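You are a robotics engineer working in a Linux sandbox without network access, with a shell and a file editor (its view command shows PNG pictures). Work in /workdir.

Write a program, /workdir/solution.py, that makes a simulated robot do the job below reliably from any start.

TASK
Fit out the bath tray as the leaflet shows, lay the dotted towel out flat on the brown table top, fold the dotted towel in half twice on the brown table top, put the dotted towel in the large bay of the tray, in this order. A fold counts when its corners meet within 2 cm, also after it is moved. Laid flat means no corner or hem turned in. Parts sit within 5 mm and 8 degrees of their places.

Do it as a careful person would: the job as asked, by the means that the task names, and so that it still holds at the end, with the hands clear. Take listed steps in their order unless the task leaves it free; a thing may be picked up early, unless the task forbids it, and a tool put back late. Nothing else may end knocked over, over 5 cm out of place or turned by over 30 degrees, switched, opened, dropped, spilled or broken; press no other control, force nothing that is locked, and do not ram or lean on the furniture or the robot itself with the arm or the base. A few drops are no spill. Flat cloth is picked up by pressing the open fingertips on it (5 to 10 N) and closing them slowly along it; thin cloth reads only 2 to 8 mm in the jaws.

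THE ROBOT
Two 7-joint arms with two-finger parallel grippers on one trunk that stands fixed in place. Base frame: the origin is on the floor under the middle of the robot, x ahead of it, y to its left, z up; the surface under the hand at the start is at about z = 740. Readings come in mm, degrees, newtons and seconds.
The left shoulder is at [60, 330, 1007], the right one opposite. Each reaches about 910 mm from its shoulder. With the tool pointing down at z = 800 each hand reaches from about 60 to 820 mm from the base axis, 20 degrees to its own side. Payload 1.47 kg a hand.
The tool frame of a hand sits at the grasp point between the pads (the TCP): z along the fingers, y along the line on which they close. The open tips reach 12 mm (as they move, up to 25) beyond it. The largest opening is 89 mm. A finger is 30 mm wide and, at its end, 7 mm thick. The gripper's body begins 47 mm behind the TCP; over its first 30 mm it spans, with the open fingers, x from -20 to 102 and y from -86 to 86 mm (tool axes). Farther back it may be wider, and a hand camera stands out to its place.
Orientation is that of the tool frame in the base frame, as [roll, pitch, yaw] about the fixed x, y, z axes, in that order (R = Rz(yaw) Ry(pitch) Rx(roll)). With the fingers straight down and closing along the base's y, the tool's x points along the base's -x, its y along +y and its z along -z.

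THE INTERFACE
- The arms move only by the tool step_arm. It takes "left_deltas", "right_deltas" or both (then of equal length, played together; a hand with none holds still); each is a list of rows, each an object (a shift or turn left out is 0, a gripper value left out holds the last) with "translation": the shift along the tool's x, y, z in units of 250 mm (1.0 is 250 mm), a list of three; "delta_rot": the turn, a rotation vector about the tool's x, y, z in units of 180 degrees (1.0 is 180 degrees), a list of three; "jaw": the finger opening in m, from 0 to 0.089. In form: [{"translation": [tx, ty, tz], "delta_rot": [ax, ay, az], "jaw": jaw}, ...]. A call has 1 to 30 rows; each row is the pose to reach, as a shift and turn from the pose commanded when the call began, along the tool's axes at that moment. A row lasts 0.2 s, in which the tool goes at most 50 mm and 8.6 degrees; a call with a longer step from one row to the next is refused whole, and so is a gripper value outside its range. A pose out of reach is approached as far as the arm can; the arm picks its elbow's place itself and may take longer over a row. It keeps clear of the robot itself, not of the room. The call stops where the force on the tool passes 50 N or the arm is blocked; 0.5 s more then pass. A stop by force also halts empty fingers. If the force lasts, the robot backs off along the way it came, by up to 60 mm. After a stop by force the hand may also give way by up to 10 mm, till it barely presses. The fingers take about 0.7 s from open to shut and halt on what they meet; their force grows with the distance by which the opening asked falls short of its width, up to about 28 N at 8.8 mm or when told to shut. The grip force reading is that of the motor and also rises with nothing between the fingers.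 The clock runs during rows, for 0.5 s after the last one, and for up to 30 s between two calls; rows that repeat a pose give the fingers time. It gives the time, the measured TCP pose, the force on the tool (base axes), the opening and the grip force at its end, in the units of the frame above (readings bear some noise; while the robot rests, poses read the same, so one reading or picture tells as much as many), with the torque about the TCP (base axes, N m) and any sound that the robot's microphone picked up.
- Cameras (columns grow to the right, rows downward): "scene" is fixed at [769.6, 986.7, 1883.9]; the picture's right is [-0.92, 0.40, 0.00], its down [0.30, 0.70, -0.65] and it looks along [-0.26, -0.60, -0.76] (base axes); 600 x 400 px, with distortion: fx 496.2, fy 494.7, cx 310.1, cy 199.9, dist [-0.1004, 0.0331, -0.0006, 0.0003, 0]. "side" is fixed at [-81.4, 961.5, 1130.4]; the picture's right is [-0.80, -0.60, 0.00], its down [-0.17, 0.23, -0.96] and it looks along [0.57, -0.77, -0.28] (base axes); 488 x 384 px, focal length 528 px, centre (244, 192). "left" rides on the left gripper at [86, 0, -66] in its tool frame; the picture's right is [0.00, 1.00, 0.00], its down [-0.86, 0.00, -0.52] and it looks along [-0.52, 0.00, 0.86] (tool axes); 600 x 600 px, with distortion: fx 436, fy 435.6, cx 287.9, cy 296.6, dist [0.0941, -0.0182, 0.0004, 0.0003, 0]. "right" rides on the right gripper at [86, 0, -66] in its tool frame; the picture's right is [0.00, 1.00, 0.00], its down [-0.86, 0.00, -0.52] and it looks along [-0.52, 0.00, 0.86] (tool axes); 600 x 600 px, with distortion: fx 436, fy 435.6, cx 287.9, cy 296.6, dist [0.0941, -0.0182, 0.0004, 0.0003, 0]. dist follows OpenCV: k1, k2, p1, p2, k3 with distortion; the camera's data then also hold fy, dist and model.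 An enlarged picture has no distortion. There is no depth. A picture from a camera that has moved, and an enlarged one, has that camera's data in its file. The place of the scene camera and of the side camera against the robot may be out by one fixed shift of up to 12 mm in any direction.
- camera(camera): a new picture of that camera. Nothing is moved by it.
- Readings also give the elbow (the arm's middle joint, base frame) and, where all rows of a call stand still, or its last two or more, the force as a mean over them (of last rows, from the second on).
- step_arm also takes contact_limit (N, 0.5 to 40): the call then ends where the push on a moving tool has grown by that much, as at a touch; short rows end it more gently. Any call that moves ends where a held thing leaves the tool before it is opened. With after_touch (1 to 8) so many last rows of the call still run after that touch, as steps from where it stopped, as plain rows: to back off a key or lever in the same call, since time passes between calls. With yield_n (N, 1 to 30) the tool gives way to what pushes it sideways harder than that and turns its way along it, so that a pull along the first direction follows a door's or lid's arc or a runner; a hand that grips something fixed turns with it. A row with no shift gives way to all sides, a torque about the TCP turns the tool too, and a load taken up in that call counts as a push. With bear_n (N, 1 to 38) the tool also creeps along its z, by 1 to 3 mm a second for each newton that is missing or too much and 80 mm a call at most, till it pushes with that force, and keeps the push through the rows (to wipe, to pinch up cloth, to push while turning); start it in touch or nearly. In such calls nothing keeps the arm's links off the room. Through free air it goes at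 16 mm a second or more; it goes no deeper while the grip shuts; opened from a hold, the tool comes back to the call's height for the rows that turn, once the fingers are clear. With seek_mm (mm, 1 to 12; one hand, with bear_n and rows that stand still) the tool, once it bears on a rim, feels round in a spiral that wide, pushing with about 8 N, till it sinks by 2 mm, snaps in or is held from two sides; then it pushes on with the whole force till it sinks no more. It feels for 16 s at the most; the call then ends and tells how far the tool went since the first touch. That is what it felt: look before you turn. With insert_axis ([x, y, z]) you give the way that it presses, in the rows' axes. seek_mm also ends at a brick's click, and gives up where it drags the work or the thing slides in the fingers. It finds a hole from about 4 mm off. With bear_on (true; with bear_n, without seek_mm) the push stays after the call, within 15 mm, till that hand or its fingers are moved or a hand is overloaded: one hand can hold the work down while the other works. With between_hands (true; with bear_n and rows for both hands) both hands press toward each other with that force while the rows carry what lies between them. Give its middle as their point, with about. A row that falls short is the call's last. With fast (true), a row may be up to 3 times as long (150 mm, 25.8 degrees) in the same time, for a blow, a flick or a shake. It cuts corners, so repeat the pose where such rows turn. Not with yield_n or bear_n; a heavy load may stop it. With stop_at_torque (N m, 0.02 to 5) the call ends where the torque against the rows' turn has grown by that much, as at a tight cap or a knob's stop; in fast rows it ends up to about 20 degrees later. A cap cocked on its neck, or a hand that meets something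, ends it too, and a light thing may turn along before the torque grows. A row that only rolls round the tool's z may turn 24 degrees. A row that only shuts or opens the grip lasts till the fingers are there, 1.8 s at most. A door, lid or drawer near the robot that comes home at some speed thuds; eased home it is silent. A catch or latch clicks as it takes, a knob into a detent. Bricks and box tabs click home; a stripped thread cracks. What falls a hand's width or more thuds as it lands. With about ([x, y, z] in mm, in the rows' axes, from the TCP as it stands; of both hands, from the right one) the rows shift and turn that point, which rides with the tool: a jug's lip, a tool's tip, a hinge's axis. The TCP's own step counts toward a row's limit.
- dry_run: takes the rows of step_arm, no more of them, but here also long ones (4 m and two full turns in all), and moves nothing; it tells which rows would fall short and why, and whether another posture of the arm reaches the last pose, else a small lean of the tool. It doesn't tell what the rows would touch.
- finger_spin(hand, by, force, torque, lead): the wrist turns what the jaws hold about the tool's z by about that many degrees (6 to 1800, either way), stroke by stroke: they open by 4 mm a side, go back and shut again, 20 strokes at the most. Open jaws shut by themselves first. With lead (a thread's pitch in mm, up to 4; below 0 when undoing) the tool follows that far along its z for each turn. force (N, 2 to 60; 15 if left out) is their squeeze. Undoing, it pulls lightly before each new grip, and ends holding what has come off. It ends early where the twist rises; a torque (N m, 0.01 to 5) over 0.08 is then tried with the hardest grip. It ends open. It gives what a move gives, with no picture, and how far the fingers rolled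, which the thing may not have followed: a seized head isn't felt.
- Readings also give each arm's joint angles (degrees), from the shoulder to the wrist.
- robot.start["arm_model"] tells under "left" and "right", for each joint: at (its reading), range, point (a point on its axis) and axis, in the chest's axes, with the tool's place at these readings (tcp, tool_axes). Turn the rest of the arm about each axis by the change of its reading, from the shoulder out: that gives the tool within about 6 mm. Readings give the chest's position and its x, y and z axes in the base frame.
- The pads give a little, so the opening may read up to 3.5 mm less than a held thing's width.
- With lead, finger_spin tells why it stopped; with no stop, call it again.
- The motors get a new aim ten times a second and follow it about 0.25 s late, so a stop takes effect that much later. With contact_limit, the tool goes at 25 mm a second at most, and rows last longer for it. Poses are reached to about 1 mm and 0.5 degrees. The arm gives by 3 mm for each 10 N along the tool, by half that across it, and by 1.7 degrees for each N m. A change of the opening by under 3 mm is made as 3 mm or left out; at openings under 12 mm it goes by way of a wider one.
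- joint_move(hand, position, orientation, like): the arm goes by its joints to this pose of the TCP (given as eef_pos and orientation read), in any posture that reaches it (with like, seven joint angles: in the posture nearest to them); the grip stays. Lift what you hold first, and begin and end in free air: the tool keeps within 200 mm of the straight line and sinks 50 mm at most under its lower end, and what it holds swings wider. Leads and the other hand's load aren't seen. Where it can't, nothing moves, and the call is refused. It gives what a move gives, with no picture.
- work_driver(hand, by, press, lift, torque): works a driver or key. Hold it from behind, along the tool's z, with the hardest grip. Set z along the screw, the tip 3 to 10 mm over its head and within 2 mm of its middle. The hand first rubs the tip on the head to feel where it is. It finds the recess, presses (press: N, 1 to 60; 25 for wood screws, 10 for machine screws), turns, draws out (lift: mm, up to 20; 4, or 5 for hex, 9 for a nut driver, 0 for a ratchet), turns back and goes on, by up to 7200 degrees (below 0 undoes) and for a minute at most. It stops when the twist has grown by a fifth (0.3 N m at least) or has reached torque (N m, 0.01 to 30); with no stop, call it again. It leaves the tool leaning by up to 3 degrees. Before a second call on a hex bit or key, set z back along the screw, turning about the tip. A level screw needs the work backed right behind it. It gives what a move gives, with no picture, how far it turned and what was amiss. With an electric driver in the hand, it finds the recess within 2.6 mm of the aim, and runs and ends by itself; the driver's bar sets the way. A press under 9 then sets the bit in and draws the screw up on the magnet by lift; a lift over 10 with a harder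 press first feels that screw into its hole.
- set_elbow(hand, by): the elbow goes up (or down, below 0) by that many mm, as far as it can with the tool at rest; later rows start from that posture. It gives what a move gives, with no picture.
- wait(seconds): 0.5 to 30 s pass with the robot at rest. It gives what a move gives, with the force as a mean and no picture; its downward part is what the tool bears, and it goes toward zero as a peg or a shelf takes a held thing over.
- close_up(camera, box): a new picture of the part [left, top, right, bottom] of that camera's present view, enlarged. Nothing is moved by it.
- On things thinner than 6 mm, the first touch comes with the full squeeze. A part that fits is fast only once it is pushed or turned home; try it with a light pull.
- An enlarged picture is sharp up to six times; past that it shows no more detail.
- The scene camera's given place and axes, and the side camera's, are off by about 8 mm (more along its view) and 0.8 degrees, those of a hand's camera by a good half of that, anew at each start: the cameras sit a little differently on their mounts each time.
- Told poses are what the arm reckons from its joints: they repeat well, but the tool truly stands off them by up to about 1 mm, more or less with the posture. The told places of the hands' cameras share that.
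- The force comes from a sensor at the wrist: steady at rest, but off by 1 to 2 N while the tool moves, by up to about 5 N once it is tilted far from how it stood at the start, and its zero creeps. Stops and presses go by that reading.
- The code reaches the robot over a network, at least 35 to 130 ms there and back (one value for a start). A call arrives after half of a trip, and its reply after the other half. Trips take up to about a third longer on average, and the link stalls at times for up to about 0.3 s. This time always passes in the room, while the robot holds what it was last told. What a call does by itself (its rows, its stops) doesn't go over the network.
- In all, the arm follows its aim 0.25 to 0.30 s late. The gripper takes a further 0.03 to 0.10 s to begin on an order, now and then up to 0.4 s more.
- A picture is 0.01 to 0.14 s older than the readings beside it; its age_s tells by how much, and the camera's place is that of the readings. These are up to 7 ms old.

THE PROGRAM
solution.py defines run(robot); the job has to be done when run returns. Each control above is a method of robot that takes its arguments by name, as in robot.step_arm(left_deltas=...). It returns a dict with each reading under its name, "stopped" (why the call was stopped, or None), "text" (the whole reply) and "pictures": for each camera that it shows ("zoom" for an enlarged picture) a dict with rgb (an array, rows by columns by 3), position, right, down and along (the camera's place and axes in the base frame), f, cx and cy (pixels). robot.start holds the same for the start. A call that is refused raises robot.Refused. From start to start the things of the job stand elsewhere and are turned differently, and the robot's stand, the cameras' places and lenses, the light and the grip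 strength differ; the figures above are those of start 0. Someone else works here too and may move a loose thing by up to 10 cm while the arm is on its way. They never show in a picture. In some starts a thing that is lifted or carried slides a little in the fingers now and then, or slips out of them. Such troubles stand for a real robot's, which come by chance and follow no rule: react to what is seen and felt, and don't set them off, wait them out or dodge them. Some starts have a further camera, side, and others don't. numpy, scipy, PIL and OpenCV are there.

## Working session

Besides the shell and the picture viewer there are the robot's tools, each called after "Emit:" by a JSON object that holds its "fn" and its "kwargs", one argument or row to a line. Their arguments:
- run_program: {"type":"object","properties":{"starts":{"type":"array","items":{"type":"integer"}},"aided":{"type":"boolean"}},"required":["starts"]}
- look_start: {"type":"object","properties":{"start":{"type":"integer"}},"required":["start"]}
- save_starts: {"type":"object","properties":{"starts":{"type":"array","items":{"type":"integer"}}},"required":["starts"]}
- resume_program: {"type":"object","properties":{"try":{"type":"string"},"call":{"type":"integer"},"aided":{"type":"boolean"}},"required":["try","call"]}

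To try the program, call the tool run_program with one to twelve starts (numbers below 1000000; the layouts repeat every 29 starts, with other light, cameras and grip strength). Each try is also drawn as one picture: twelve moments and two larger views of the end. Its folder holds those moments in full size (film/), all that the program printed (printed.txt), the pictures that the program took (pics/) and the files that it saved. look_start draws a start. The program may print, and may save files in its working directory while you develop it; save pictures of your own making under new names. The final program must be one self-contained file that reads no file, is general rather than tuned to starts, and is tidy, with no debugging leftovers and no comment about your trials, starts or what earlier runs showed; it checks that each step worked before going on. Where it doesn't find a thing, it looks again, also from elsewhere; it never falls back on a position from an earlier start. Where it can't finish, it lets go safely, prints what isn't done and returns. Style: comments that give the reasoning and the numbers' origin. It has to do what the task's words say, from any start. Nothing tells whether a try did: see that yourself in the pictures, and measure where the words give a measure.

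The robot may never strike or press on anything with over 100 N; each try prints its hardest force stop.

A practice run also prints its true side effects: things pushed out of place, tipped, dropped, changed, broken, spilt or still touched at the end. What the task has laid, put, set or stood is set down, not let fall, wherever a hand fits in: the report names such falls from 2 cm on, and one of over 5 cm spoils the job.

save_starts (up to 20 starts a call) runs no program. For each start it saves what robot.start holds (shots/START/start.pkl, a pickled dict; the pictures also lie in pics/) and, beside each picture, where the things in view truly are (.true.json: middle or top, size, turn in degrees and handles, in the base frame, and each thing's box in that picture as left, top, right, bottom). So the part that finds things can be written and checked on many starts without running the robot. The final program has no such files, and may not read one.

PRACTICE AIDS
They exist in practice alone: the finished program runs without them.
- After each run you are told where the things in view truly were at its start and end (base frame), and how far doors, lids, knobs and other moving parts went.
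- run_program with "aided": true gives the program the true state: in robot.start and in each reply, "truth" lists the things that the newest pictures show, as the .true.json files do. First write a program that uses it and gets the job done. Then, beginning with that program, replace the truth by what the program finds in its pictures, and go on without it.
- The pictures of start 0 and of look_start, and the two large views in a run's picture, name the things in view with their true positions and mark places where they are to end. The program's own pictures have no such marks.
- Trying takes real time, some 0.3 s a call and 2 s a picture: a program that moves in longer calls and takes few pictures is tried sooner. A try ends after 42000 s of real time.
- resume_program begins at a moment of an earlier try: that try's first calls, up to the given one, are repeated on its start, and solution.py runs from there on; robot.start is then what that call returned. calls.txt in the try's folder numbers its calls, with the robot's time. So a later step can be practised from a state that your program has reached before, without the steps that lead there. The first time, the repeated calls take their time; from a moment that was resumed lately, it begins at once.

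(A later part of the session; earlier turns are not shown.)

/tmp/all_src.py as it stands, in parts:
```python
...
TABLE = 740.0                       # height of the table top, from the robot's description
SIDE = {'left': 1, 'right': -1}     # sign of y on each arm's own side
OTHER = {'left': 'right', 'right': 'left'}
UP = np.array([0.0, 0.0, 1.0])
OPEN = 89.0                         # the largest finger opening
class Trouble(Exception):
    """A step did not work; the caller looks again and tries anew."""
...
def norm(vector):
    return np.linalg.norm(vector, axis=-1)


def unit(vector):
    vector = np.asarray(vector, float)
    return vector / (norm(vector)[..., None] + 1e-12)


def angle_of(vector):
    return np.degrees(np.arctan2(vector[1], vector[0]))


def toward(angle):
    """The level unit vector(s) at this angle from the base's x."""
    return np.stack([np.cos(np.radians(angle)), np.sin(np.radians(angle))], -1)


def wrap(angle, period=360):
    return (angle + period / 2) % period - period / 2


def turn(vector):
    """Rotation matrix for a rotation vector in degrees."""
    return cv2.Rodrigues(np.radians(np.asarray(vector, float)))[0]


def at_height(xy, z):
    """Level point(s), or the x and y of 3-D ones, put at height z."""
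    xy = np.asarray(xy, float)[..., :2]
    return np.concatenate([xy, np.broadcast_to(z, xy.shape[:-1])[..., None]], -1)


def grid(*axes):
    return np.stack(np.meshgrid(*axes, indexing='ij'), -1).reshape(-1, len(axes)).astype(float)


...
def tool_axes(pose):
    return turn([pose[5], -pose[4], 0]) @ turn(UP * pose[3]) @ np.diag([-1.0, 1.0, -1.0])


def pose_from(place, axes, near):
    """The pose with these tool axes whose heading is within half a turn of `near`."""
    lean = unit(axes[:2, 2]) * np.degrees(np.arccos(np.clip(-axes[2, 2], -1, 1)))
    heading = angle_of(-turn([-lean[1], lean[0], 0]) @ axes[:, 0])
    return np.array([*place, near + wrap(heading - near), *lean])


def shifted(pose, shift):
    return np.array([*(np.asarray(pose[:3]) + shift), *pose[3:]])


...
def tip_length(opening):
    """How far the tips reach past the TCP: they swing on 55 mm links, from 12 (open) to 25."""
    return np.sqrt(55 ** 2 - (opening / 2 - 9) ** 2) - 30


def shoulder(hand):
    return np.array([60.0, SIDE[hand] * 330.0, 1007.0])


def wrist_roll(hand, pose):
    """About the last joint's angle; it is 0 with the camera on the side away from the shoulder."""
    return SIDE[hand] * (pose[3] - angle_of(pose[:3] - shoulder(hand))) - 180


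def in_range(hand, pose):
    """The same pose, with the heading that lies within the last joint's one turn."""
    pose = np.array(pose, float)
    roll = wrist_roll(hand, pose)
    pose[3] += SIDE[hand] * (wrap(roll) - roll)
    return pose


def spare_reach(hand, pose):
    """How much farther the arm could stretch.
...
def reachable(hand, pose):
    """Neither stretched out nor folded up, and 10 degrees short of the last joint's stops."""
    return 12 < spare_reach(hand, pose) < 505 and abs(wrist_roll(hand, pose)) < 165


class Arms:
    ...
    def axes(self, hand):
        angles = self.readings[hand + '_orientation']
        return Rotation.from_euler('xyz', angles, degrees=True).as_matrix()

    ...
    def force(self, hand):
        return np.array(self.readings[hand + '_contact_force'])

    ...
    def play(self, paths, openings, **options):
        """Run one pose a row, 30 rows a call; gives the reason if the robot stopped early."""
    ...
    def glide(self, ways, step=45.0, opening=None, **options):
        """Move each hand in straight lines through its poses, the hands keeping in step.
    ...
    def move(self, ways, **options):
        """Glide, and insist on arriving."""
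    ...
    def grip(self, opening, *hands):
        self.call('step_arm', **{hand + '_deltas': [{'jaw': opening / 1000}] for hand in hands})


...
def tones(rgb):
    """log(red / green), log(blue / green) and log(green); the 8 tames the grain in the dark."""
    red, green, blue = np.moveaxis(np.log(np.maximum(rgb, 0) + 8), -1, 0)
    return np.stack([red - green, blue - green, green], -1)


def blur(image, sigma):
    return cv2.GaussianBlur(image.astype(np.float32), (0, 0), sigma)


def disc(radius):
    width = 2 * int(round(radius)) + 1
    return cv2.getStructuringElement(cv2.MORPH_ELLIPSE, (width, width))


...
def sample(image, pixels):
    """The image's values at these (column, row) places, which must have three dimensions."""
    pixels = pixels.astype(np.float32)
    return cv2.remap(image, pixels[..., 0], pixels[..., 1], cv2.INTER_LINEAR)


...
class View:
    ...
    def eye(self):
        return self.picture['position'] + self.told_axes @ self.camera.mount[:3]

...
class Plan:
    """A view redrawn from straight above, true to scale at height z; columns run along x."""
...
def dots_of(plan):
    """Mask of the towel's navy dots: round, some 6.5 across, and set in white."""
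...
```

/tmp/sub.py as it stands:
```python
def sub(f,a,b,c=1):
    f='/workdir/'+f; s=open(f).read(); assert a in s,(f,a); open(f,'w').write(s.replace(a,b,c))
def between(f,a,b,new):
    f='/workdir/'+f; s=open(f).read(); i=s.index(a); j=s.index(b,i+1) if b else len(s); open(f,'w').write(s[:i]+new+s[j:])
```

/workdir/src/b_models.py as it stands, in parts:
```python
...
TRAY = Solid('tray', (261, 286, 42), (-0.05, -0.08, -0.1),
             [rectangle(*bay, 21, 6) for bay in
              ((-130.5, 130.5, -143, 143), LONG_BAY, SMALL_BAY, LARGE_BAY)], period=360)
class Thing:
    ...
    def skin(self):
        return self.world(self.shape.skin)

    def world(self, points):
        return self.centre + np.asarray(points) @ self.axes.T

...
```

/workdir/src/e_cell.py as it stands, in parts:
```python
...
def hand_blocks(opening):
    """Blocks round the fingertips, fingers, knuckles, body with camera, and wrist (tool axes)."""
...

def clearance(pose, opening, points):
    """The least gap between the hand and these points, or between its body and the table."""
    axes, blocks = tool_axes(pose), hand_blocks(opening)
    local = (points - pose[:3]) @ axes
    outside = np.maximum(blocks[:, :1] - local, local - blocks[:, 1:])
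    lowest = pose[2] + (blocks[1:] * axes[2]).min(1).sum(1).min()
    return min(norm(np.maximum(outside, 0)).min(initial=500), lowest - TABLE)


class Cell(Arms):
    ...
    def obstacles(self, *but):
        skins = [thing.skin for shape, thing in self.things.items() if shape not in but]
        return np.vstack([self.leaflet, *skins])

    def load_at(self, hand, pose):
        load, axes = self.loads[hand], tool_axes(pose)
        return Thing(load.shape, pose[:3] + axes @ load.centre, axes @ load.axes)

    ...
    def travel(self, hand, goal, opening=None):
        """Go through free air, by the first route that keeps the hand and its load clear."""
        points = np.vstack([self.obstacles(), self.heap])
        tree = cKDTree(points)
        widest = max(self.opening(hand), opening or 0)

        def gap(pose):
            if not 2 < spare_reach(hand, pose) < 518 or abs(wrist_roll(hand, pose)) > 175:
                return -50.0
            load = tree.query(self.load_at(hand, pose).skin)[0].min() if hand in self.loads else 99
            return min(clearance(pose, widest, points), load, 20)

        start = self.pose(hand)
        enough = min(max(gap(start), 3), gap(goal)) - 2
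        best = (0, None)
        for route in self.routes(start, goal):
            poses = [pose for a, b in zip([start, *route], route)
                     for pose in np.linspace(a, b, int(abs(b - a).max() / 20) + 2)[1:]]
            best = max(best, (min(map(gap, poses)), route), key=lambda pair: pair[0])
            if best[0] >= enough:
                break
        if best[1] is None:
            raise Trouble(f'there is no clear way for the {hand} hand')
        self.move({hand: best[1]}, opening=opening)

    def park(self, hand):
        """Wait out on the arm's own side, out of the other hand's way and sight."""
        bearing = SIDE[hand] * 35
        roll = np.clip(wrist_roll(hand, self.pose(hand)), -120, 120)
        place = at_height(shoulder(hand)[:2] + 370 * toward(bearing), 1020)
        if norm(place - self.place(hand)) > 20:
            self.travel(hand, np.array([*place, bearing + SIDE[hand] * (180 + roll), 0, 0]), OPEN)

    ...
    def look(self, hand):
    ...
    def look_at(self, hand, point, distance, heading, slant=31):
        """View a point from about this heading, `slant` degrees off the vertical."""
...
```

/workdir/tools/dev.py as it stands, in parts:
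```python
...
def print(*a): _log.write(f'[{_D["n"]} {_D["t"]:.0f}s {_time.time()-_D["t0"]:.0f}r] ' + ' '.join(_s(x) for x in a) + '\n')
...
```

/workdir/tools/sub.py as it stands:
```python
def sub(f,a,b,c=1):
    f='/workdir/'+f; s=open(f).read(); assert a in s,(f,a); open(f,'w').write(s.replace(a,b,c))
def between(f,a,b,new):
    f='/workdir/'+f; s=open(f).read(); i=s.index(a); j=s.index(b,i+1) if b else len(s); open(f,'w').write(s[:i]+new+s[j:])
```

```bash
cd /workdir; cat > src/g_cloth.py <<'E'


# ---------------------------------------------------------------------------------------------
# Reading the towel
#
# Its dots stand in 25 rows parallel to the short hems, 14 apart both ways, every other row set
# off by half. Places on the cloth are (along the long hem, along the short hem) from a corner.
# A fold cuts through dots and a hem never does, which tells a corner from a mere point.
# ---------------------------------------------------------------------------------------------

LONG, SHORT = 350.0, 280.0
CORNER_DOTS = np.array(sorted(((u, v) for u in range(7, 64, 14) for v in range(7, 64, 7)
                               if (u // 14 + v // 7) % 2 and u + v <= 70), key=sum), float)


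def carry(found, places):
    """Where places on the cloth lie, going by the nearest of the corner dots found so far."""
    known = np.c_[CORNER_DOTS[:found.shape[1]], np.ones(found.shape[1])]
    shares = []
    for place in places:
        weights = np.exp(-norm(known[:, :2] - place) / 9)
        shares.append([*place, 1] @ np.linalg.pinv(known * weights[:, None]) * weights)
    return np.array(shares) @ found


def hems_of(found):
    """What a millimetre along either hem comes to on the table."""
    known = CORNER_DOTS[:found.shape[1]]
    return np.linalg.pinv(known - known.mean(0)) @ found


class Tip:
    """A place to take the towel by. A true corner has `hems`: its long and its short one's way."""

    def __init__(self, place, inward, hems=None, score=1.0, free=1.0):
        self.place, self.inward, self.hems = place, unit(inward), hems
        self.score = score      # how surely it is a corner
        self.free = free        # the share of bare table round it

    def bite(self, depth):
        return self.place + depth * self.inward


class Cloth:
    """The towel as one view shows it."""

    def __init__(self, view, centre, radius, z=TABLE + 3, covers=()):
        self.plan = plan = Plan(view, centre[:2] - radius, centre[:2] + radius, z, 0.6, covers)
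        dots = dots_of(plan).astype(np.uint8)
        self.dots = plan.low + cv2.connectedComponentsWithStats(dots)[3][1:] * plan.step
        near = plan.seen & (cv2.distanceTransform(1 - dots, cv2.DIST_L2, 3) * plan.step < 13)
        red, blue = np.moveaxis(plan.tones[..., :2] + plan.tones[..., 2:], -1, 0)
        brightest = cv2.dilate(blur(blue, 1), disc(6 / plan.step))
        self.white = near & (blue > np.maximum(brightest - 0.5, 0.3))
        self.mask = self.white | near & (blur(blue - red, 1) > 0.45)
        solid = cv2.morphologyEx(self.mask.astype(np.uint8), cv2.MORPH_CLOSE, disc(3))
        contours, _ = cv2.findContours(cv2.morphologyEx(solid, cv2.MORPH_OPEN, disc(3)),
                                       cv2.RETR_EXTERNAL, cv2.CHAIN_APPROX_NONE)
        contour = max(contours, key=cv2.contourArea, default=np.zeros((1, 1, 2), np.int32))
        self.area = cv2.contourArea(contour) * plan.step ** 2
        self.outline = plan.low + contour[:, 0] * plan.step
        inner_sight = cv2.erode(plan.seen.astype(np.uint8), disc(5), borderValue=0)
        self.cut = self.share(inner_sight, self.outline[None])[0] < 0.5

    def share(self, mask, points):
        return sample(mask.astype(np.float32), (points - self.plan.low) / self.plan.step)

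    def corners(self):
        """The true corners that lie open, on the table or on other cloth.

        Every three neighbouring dots are tried as the first three of a corner. The pattern has
        to go on from them inward, and to end at both hems with a white margin.
        """
        if len(self.dots) < len(CORNER_DOTS):
            return []
        tree = cKDTree(self.dots)
        near = tree.query(self.dots, 7)[1]
        found = np.vstack([self.dots[near[:, [0, *pair]]]
                           for pair in itertools.permutations(range(1, 7), 2)])
        most, least = np.linalg.svd(hems_of(found), compute_uv=False).T
        found = found[(most < 1.35) & (most > 0.8) & (least > 0.45)]
        if not len(found):
            return []
        fit, weights = 0, 1 / CORNER_DOTS[3:].sum(1)
        for place, weight in zip(CORNER_DOTS[3:], weights / weights.sum()):
            guess = carry(found, [place])
            miss, index = tree.query(guess)
            found = np.hstack([found, np.where(miss[..., None] < 4.5, self.dots[index], guess)])
            fit = fit + weight * np.clip(1.4 - miss[:, 0] / 4, 0, 1)

        def beside_hems(mask, inset, line):
            places = np.vstack([grid([inset], line), grid(line, [inset])])
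            return self.share(mask, carry(found, places)).mean(1)

        margin = beside_hems(self.white, 1.8, np.arange(3, 52, 2))
        free = beside_hems(self.plan.seen & ~self.mask, -5, np.arange(-4, 30, 2))
        left_out = self.share(self.white, carry(found, grid([20, 22, 49], [1.5]))).mean(1)
        beyond = carry(found, np.vstack([grid([-7], [14, 28, 42]), grid([-21], [7, 21])]))
        goes_on = (tree.query(beyond)[0] < 3).mean(1)
        scores = fit * margin * (0.5 + 0.5 * left_out) * np.minimum(1.2 - goes_on, 1)
        scores *= 0.85 + 0.15 * free
        places, hems = carry(found, [(0, 0)])[:, 0], unit(hems_of(found[:, :7]))
        corners = []
        for k in np.argsort(-scores)[:np.sum(scores > 0.5)]:
            if all(norm(places[k] - other.place) > 20 for other in corners):
                corners.append(Tip(places[k], hems[k].sum(0), hems[k], scores[k], free[k]))
        return corners

    def tips(self):
        """Corners that can be taken alone, then the outline's other sharp points."""
        tips = [corner for corner in self.corners() if corner.free > 0.7]
        arms = unit([np.roll(self.outline, way * 42, 0) - self.outline for way in (1, -1)])
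        inward = unit(arms.sum(0))
        convex = self.share(self.mask, (self.outline + 8 * inward)[None])[0] > 0.5
        whole = ~(self.cut | np.roll(self.cut, 20) | np.roll(self.cut, -20))
        sharpness = np.where(convex & whole, (arms[0] * arms[1]).sum(1), -1)
        for k in np.argsort(-sharpness)[:np.sum(sharpness > -0.75)]:
            if all(norm(self.outline[k] - other.place) > 30 for other in tips):
                tips.append(Tip(self.outline[k], inward[k], score=0.2 + 0.2 * sharpness[k]))
        return tips

    def box(self):
        """The corners of the least rectangle round it: near right, near left, far right, far left."""
        points = cv2.boxPoints(cv2.minAreaRect(self.outline.astype(np.float32))).astype(float)
        return np.array([max(points, key=lambda point: point @ way) for way in grid((-1, 1), (-1, 1))])
E
cat > src/h_towel.py <<'E'


# ---------------------------------------------------------------------------------------------
# Handling the towel
# ---------------------------------------------------------------------------------------------

BITE = 32.0             # how far in from a corner the inner pad comes down
FOLD_BITE = 32.0
END_BITE = 32.0
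CREASE_BITE = 40.0
AHEAD, LEFTWARD = np.eye(2)
PITCH = 0


def fingertips(pose):
    return pose[:3] + tool_axes(pose)[:, 2] * tip_length(0)


def tip_pose(hand, point, heading, lean=(0, 0)):
    """The pose with the shut fingertips at this point, leaning out if it is far to reach."""
    pose = np.array([*point, heading, *lean], float)
    outward = unit(pose[:2] - shoulder(hand)[:2])
    for _ in range(20):
        pose[:3] += point - fingertips(pose)
        if spare_reach(hand, pose) > 14:
            break
        pose[4:] += 2 * outward
    return pose


def corner_way(hand, marks, across, forward, facing, share=1.0):
    """Poses that carry a corner without twisting it; marks are (point, slope of the free hem).

    The hem that is spanned runs along `across`. The other one leaves the jaws ahead (slope 0),
    downward (90) or behind (180). The cloth stays smooth if the pads' lower edge halves the angle
    between the two; `facing` tells which way the tool's x then points.
    """
    way = []
    for point, slope in marks:
        cos, sin = toward(slope)
        edge = facing * unit(at_height(across, 0) - np.array([*share * cos * forward, -0.7 * sin]))
        down = unit(edge * edge[2] - UP)
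        pose = pose_from(point, np.array([edge, np.cross(down, edge), down]).T, way[-1][3] if way else 0)
        way.append(tip_pose(hand, point, (pose if way else in_range(hand, pose))[3], pose[4:]))
    return way


class Folder:
    """Spreads the towel, folds it and puts it in the tray."""

    def __init__(self, cell):
        self.cell = cell
        self.centre = np.median(cell.heap, 0)[:2]
        cell.heap = np.empty((0, 3))
        self.holds = {}         # by hand: the tip that it took, and the tool's x as it did so

    # Looking -----------------------------------------------------------------------------------

    def overview(self, height=480):
        """See the whole towel from above, with a hand that holds nothing."""
        cell = self.cell
        hand = 'right' if 'left' in self.holds else 'left'
        if OTHER[hand] not in self.holds:
            cell.park(OTHER[hand])
        for _ in range(3):
            view = cell.look_at(hand, at_height(self.centre - 45 * AHEAD, TABLE), height, 180, 10)
            cloth = Cloth(view, self.centre, 330, covers=cell.hand_parts(OTHER[hand]))
            if cloth.area < 5000:
                raise Trouble('the towel is no longer where it was')
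            last, self.centre = self.centre, cloth.box().mean(0)
            if not cloth.cut.any() or norm(self.centre - last) < 30:
                break
        return cloth

    def flat_corners(self, cloth):
        """The four corners, in the order of `box`, if the towel lies flat."""
        found = [corner for corner in cloth.corners() if corner.free > 0.7]
        if len(found) < 4 or cloth.area < 0.95 * LONG * SHORT:
            return None
        corners = [min(found, key=lambda corner: norm(corner.place - point)) for point in cloth.box()]
        return corners if len(set(corners)) == 4 else None

    # Taking and letting go ---------------------------------------------------------------------

    def pinch_pose(self, hand, tip, facing, bite):
        """Open over the tip: the inner pad `bite` in from it, the outer one 12 outside it."""
        point = at_height(tip.bite((bite - 12) / 2), TABLE)
        pose = in_range(hand, [*point, angle_of(tip.inward) + 90 * facing, 0, 0])
        roll = wrist_roll(hand, pose)
        return tip_pose(hand, point, pose[3] + SIDE[hand] * (np.clip(roll, -160, 160) - roll))

    def is_clear(self, hand, way, opening, margin=5):
        points = self.cell.obstacles()
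        return all(reachable(hand, pose) and clearance(pose, opening, points) > margin for pose in way)

    def pinch(self, grips, bite):
        """Press the open fingertips on the cloth and sweep its edge in toward the inner one."""
        cell, opening = self.cell, bite + 12
        poses = {hand: self.pinch_pose(hand, *grip, bite) for hand, grip in grips.items()}
        cell.move({hand: shifted(pose, 22 * UP) for hand, pose in poses.items()}, opening=opening)
        openings = [opening] * 2 + list(np.arange(opening - 6, 0, -6)) + [0] * 3
        paths = {}
        for hand, pose in poses.items():
            cell.glide({hand: shifted(pose, -4 * UP)}, step=3.5, contact_limit=3)
            # The arm gives 0.3 mm a newton, so 2.2 mm past the first touch press with 7 N.
            pose[2] = cell.place(hand)[2] + 0.3 * max(cell.force(hand)[2], 0) - 2.2
            inward = toward(pose[3] - 90 * grips[hand][1])
            paths[hand] = [shifted(pose, [*inward * (opening - width) / 2,
                                          tip_length(min(width + 5, opening)) - tip_length(opening)
                                          + 0.2 * (k % 2)]) for k, width in enumerate(openings)]
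            self.holds[hand] = (grips[hand][0], tool_axes(pose)[:2, 0])
        cell.play(paths, openings)
        cell.move({hand: shifted(path[-1], 25 * UP) for hand, path in paths.items()}, step=15)
        self.check_holds()

    def check_holds(self):
        for hand in [hand for hand in self.holds if self.cell.opening(hand) < 0.7]:
            del self.holds[hand]
            raise Trouble(f'the {hand} hand does not have the towel')

    def let_go(self, outwards, opening=50):
        """Open while drawing outward, which leaves the pinched end room to spring flat."""
        cell = self.cell
        cell.play({hand: [shifted(cell.pose(hand), [*3.5 * k * outward, 0]) for k in range(6)]
                   for hand, outward in outwards.items()}, [opening] * 6)
        for hand in outwards:
            self.holds.pop(hand, None)
        cell.move({hand: [shifted(cell.pose(hand), [*10 * outward, rise]) for rise in (25, 120)]
                   for hand, outward in outwards.items()}, step=35)

    def hover(self, hand, tip, facing, bite):
        """Go over the tip and give a close view of it."""
        cell = self.cell
        pose = self.pinch_pose(hand, tip, facing, bite)
        cell.travel(hand, tip_pose(hand, fingertips(pose) + 140 * UP, pose[3]), OPEN)
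        return Cloth(cell.look(hand), tip.place, 110, covers=cell.hand_parts(OTHER[hand]))

    def take(self, grips, bite):
        """Pinch these tips, after a last look at each."""
        for hand, (tip, facing) in grips.items():
            near = [seen for seen in self.hover(hand, tip, facing, bite).tips()
                    if norm(seen.place - tip.place) < 25 and seen.inward @ tip.inward > 0.6]
            if not near:
                raise Trouble('the towel has moved')
            if near[0].hems is not None or tip.hems is None:
                grips[hand] = (near[0], facing)
        self.pinch(grips, bite)

    # Spreading ---------------------------------------------------------------------------------

    def lift_ways(self, poses, right_end, span):
        """From these poses up to the hang, the line between the hands turning as they rise."""
        starts = {hand: fingertips(pose) for hand, pose in poses.items()}
        line = (starts['left'] - starts['right'])[:2]
        middles = (starts['left'] + starts['right']) / 2, right_end + [0, span / 2, 0]
        ways = {hand: [] for hand in SIDE}
        for share, rise in ((0, 0.25), (0.25, 0.65), (0.5, 0.9), (0.75, 1), (1, 1)):
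            middle = middles[0] + (middles[1] - middles[0]) * [share, share, rise]
            half = toward(90 + (1 - share) * wrap(angle_of(line) - 90)) * (norm(line) + share * (span - norm(line))) / 2
            for hand, pose in poses.items():
                ways[hand].append(tip_pose(hand, middle + SIDE[hand] * at_height(half, 0),
                                           pose[3] + share * (180 * SIDE[hand] - pose[3])))
        return ways

    def choose(self, cloth):
        """A tip for each empty hand: best are the two ends of a long hem."""
        cell, tips = self.cell, cloth.tips()
        options = {}
        for hand in SIDE:
            grips = [(tip, facing, self.pinch_pose(hand, tip, facing, BITE))
                     for tip in tips for facing in (1, -1) if tip.bite(BITE - 10)[0] > cell.table_edge]
            options[hand] = [grip for grip in grips if norm(grip[2][4:]) < 9 and self.is_clear(hand, grip[2:], BITE + 12)]
            if hand in self.holds:
                options[hand] = [(self.holds[hand][0], 0, cell.pose(hand))]
        best = (-np.inf, None)
        for (left, _, left_pose), (right, _, right_pose) in (pairs := list(itertools.product(*options.values()))):
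            pass
        for pair in pairs:
            (left, _, left_pose), (right, _, right_pose) = pair
            line = (left_pose - right_pose)[:2]
            swing = wrap(angle_of(line) - 90)
            if norm(line) < 150 or abs(swing) > 125 or clearance(left_pose, OPEN, np.vstack(hand_parts(right_pose, OPEN))) < 10:
                continue
            merit = left.score + right.score + min(norm(line), 330) / 600 - abs(swing) / 900
            if not self.holds and left.hems is not None and right.hems is not None:
                aligned = np.minimum(right.hems @ unit(line), -left.hems @ unit(line)) > 0.85
                merit += aligned @ [0.6, 0.2] - 0.3 * (norm(line) > LONG)
            for hand, (tip, facing, pose) in zip(SIDE, pair):
                if hand in self.holds:
                    continue
                # Turning to the hang must not wind the corner round by a whole turn.
                twist = wrap(angle_of(tip.inward) - angle_of(-SIDE[hand] * line)) + swing
                merit -= abs(pose[3] - twist - 180 * SIDE[hand]) / 600
            best = max(best, (merit, pair), key=lambda entry: entry[0])
        if best[1] is None:
            raise Trouble('the towel offers no place to take it by')
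        return {hand: grip[:2] for hand, grip in zip(SIDE, best[1]) if hand not in self.holds}

    def lay_ways(self, end, span, drop, facings, share):
        """From the hang down and ahead till the right hand is at `end`; the towel trails behind.

        The lower hem lands while the hands are already moving on, so it is not tucked under.
        """
        marks = [(305, drop + 25, 90), (210, 0.78 * drop, 100), (112, 0.37 * drop, 130), (35, 32, 165), (0, 7, 180)]
        ways = {}
        for hand in SIDE:
            place = end + span * LEFTWARD * (hand == 'left')
            points = [(at_height(place - back * AHEAD, TABLE + height), slope) for back, height, slope in marks]
            ways[hand] = (corner_way(hand, points, -SIDE[hand] * LEFTWARD, AHEAD, facings[hand], share) if facings
                          else [tip_pose(hand, point, 180 * SIDE[hand]) for point, _ in points])
        return ways

    def plan_lay(self, span, drop, facings):
        cell = self.cell
        corner = np.array([cell.table_edge + SHORT - 0.7 * BITE, cell.things[TRAY].skin[:, 1].max()])
        plans = grid(np.arange(-40, 121, 10), np.arange(60, 300, 15), (1, 0.6, 0.25))
        for *offset, share in sorted(plans, key=lambda plan: abs(plan - [40, 105, 1]) @ [1, 0.4, 50] + 5 * max(20 - plan[0], 0)):
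            ways = self.lay_ways(corner + offset, span, drop, facings, share)
            if all(self.is_clear(hand, way, 50) and norm(way[-1][4:]) < 5 for hand, way in ways.items()):
                return ways
        raise Trouble('there is no room to lay the towel')

    def stretch(self):
        """Hang the towel between the hands and part them till it is taut; gives the span."""
        cell = self.cell
        poses = {hand: cell.pose(hand) for hand in SIDE}
        span = min(norm(fingertips(poses['left']) - fingertips(poses['right'])) - 10, 280)
        right_end = fingertips(self.plan_lay(300, SHORT, None)['right'][0]) + [50, 170 - span / 2, 0]
        ways = self.lift_ways(poses, right_end, span)
        cell.move(ways)
        self.check_holds()
        cell.glide({hand: shifted(way[-1], [0, SIDE[hand] * (430 - span) / 2, 0]) for hand, way in ways.items()},
                   step=5, contact_limit=2.5)
        self.check_holds()
        return norm(fingertips(cell.pose('left')) - fingertips(cell.pose('right')))

    def lay(self, span):
        """Lay the hanging towel on the table. Its span tells which corners the hands have."""
        cell = self.cell
        hem = int(span < 275)
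        facings = None
        if span < 352:
            facings = {hand: 1 if tip.hems is None else np.sign(edge @ tip.hems[hem])
                       for hand, (tip, edge) in self.holds.items()}
        ways = self.plan_lay(span - 12, (SHORT, LONG)[hem] - 0.7 * BITE if facings else 225, facings)
        cell.move({hand: shifted(way[0], 10 * UP) for hand, way in ways.items()})
        self.hung()
        cell.move(ways, step=35)
        self.centre = np.mean([way[-1][:2] for way in ways.values()], 0) - 115 * AHEAD
        corners = [hand for hand in ('right', 'left') if self.holds[hand][0].hems is not None]
        kept = [] if facings and not hem and len(corners) == 2 else corners[:1]
        self.let_go({hand: unit(SIDE[hand] * LEFTWARD + bool(facings) * AHEAD) for hand in SIDE if hand not in kept})

    def hung(self):
        pass

    def spread(self):
        for _ in range(6):
            try:
                cloth = self.overview()
                corners = not self.holds and self.flat_corners(cloth)
                if corners:
                    return corners
                self.take(self.choose(cloth), BITE)
                self.lay(self.stretch())
            except Trouble as trouble:
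                print(f'Trying again: {trouble}.')
                self.recover()
        raise Trouble('the towel does not lie flat')

    def recover(self):
        cell = self.cell
        for hand in SIDE:
            if cell.opening(hand) < 0.7:
                self.holds.pop(hand, None)
        for hand in SIDE:
            if hand not in self.holds:
                cell.glide({hand: shifted(cell.pose(hand), max(900 - cell.place(hand)[2], 0) * UP)})
                cell.park(hand)
        high = [hand for hand in self.holds if cell.place(hand)[2] > TABLE + 80]
        if high:
            ways = self.plan_lay(200, 300, None)
            cell.move({hand: ways[hand][1:] for hand in self.holds}, step=35)
            self.centre = np.mean([ways[hand][-1][:2] for hand in self.holds], 0) - 115 * AHEAD
        if len(self.holds) == 2:
            self.let_go({hand: SIDE[hand] * LEFTWARD for hand in SIDE})

    # Folding -----------------------------------------------------------------------------------

    def arc(self, start, end, thickness):
        """Marks on a half circle over the crease, flattened a little so that nothing is pulled."""
        radius = norm(end - start) / 2
        return [(at_height(start + (end - start) * (1 - toward(angle)[0]) / 2,
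                           TABLE + thickness * angle / 180 + 0.88 * radius * toward(angle)[1]), angle)
                for angle in range(30, 181, 30)]

    def fold_first(self, corners):
        cell = self.cell
        forward = unit(corners[2].place + corners[3].place - corners[0].place - corners[1].place)
        leftward = np.array([-forward[1], forward[0]])
        pairs = {'right': corners[0::2], 'left': corners[1::2]}
        for share in (1, 0.6, 0.25, 0):
            ways = {hand: corner_way(hand, self.arc(near.bite(FOLD_BITE), far.bite(FOLD_BITE), 10), -SIDE[hand] * leftward, forward, 1, share)
                    for hand, (near, far) in pairs.items()}
            if all(self.is_clear(hand, way, 50) for hand, way in ways.items()):
                break
        self.take({hand: (near, SIDE[hand]) for hand, (near, _) in pairs.items()}, FOLD_BITE)
        cell.move(ways, step=30)
        self.hung()
        self.let_go({hand: -far.inward for hand, (_, far) in pairs.items()})
        self.centre = self.centre + 70 * forward

    def fold_second(self, cloth):
        cell, box = self.cell, cloth.box()
        right, left = box[0::2].mean(0), box[1::2].mean(0)
        tip, goal = Tip(left, right - left), Tip(right, left - right)
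        self.hover('left', tip, -1, END_BITE)
        self.pinch({'left': (tip, -1)}, END_BITE)
        heading = cell.pose('left')[3]
        cell.move({'left': [tip_pose('left', point, heading) for point, _ in self.arc(tip.bite(END_BITE), goal.bite(END_BITE), 16)]}, step=30)
        self.hung()
        self.let_go({'left': tip.inward})
        self.centre = self.centre + 87 * tip.inward

    def stow(self, cloth):
        cell, box = self.cell, cloth.box()
        right, left = box[0::2].mean(0), box[1::2].mean(0)
        tip, tray = Tip(left, right - left), cell.things[TRAY]
        cell.park('left')
        self.hover('right', tip, -1, CREASE_BITE)
        self.pinch({'right': (tip, -1)}, CREASE_BITE)
        heading, drop = cell.pose('right')[3], norm(right - left) - CREASE_BITE
        floor = tray.world([0, -30, -15])
        way = [tip_pose('right', at_height(tip.bite(depth), TABLE + height), heading) for depth, height in ((80, 100), (130, drop + 125))]
        end = norm(right - left) / 2 - CREASE_BITE
        marks = [(drop + 10, drop + 120), (drop + 10, drop + 12), (0.7 * drop, 0.8 * drop), (0.3 * drop, 0.42 * drop), (0, 14)]
        way += [tip_pose('right', floor + tray.axes @ [back - end, 0, height], wrap(tray.yaw) - 90) for back, height in marks]
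        cell.move({'right': way[:4]}, step=35)
        self.hung()
        cell.move({'right': way[4:]}, step=20)
        self.hung()
        self.let_go({'right': -0.4 * tray.axes[:2, 0]})
        cell.look_at('right', floor, 330, 180, 10)
E
python3 - <<'E'
exec(open('/workdir/tools/sub.py').read())
f='/workdir/src/h_towel.py'
sub(f,"""        for (left, _, left_pose), (right, _, right_pose) in (pairs := list(itertools.product(*options.values()))):
            pass
        for pair in pairs:""","""        for pair in itertools.product(*options.values()):""")
f='/workdir/src/e_cell.py'
sub(f,'''def clearance(pose, opening, points):''','''def hand_parts(pose, opening):
    """Points all over each of those blocks."""
    return [pose[:3] + grid(*np.linspace(low, high, 6).T) @ tool_axes(pose).T
            for low, high in hand_blocks(opening)]


def clearance(pose, opening, points):''')
sub(f,'''    def load_at(self, hand, pose):''','''    def hand_parts(self, hand):
        return hand_parts(self.pose(hand), self.opening(hand))

    def load_at(self, hand, pose):''')
sub(f,'''        points = np.vstack([self.obstacles(), self.heap])
        tree = cKDTree(points)''','''        points = np.vstack([self.obstacles(), self.heap, *self.hand_parts(OTHER[hand])])
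        tree = cKDTree(points)''')
sub(f,'''        points = np.vstack([self.obstacles(), self.heap])
        changes''','''        points = np.vstack([self.obstacles(), self.heap, *self.hand_parts(OTHER[hand])])
        changes''')
E
grep -n "^\[[0-9]* " runs/010_start22/log.txt | grep -B3 -A1 stopped | head -20 | cut -c1-220; grep -n "class Thing" -A45 src/b_models.py
```

```text
25:[25 50s 169r]   . step_ l10 [287.2,701.9,938.4,189.9,-0.0,-0.3] F[-0.2,-0.2,-1.5] w52.1 g24 q[-74,-5,15,127,2,58,-50]
26:[26 51s 172r]   . step_ l1 [287.6,701.8,938.6,189.9,-0.1,-0.2] F[-0.1,-0.3,-0.1] w80.4 g0 q[-74,-5,15,127,2,58,-50]
27:[27 54s 182r]   . step_ l10 [692.1,260.1,803.2,188.9,0.1,-0.4] F[-0.6,0.3,1.4] w58.3 g0 q[-19,48,35,82,-30,59,32]
28:[27 54s 182r]   . stopped: stopped in row 10 (left hand): the force on the tool passed its limit at 327 N (the readin
29:[28 55s 187r]   . step_ l1 [691.6,261.6,803.3,189.0,-0.2,-0.2] F[-0.2,0.1,0.3] w0.0 g14 q[-19,49,35,82,-30,59,32]
--
36:[33 70s 228r]   . step_ l16 [365.7,542.9,1017.8,254.9,0.1,-0.2] F[-0.1,0.0,0.0] w88.3 g0 q[-66,-23,27,129,11,73,30]
37:[34 76s 253r]   . step_ r22 [458.6,-145.5,785.7,-85.2,0.1,0.1] F[0.1,0.2,-0.1] w47.5 g0 q[-13,16,37,135,-18,34,-57]
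38:[35 78s 280r]   . step_ r8 [459.7,-145.5,764.8,-85.2,0.1,0.1] F[0.4,-0.1,0.6] w48.0 g1 q[-11,20,34,135,-22,31,-54]
39:[35 78s 280r]   . stopped: stopped in row 8 (right hand): the force on the tool changed by as much as was asked; the 
40:[36 83s 347r]   . step_ r12 [460.0,-144.5,766.4,-85.1,-0.1,-0.1] F[0.9,0.0,3.7] w2.9 g24 q[-11,20,35,134,-22,31,-54]
113:class Thing:
114-    """A shape at a place, `sunk` so deep in a seat; `score` is how well a picture bore it out."""
115-
116-    def __init__(self, shape, centre, axes, sunk=0.0):
117-        self.shape, self.centre, self.axes = shape, np.array(centre, float), axes
118-        self.sunk, self.score = sunk, -1.0
119-
120-    @classmethod
121-    def on_table(cls, shape, xy, axes):
122-        return cls(shape, at_height(xy, TABLE + abs(axes[2]) @ shape.size / 2), axes)
123-
124-    @property
125-    def yaw(self):
126-        return angle_of(self.axes[:, 0])
127-
128-    @property
129-    def skin(self):
130-        return self.world(self.shape.skin)
131-
132-    def world(self, points):
133-        return self.centre + np.asarray(points) @ self.axes.T
134-
135-    def local(self, points):
136-        return (points - self.centre) @ self.axes
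137-
138-    def moved(self, shift, spin=(0, 0, 0)):
139-        return Thing(self.shape, self.centre + shift, turn(spin) @ self.axes, self.sunk)
140-
141-    def riding(self, before, after):
142-        """Where this is once what it sits in has gone from one place to another."""
143-        return Thing(self.shape, after.world(before.local(self.centre)),
144-                     after.axes @ before.axes.T @ self.axes, self.sunk)Traceback (most recent call last):
  File "<stdin>", line 3, in <module>
  File "<string>", line 2, in sub
FileNotFoundError: [Errno 2] No such file or directory: '/workdir//workdir/src/h_towel.py'
```

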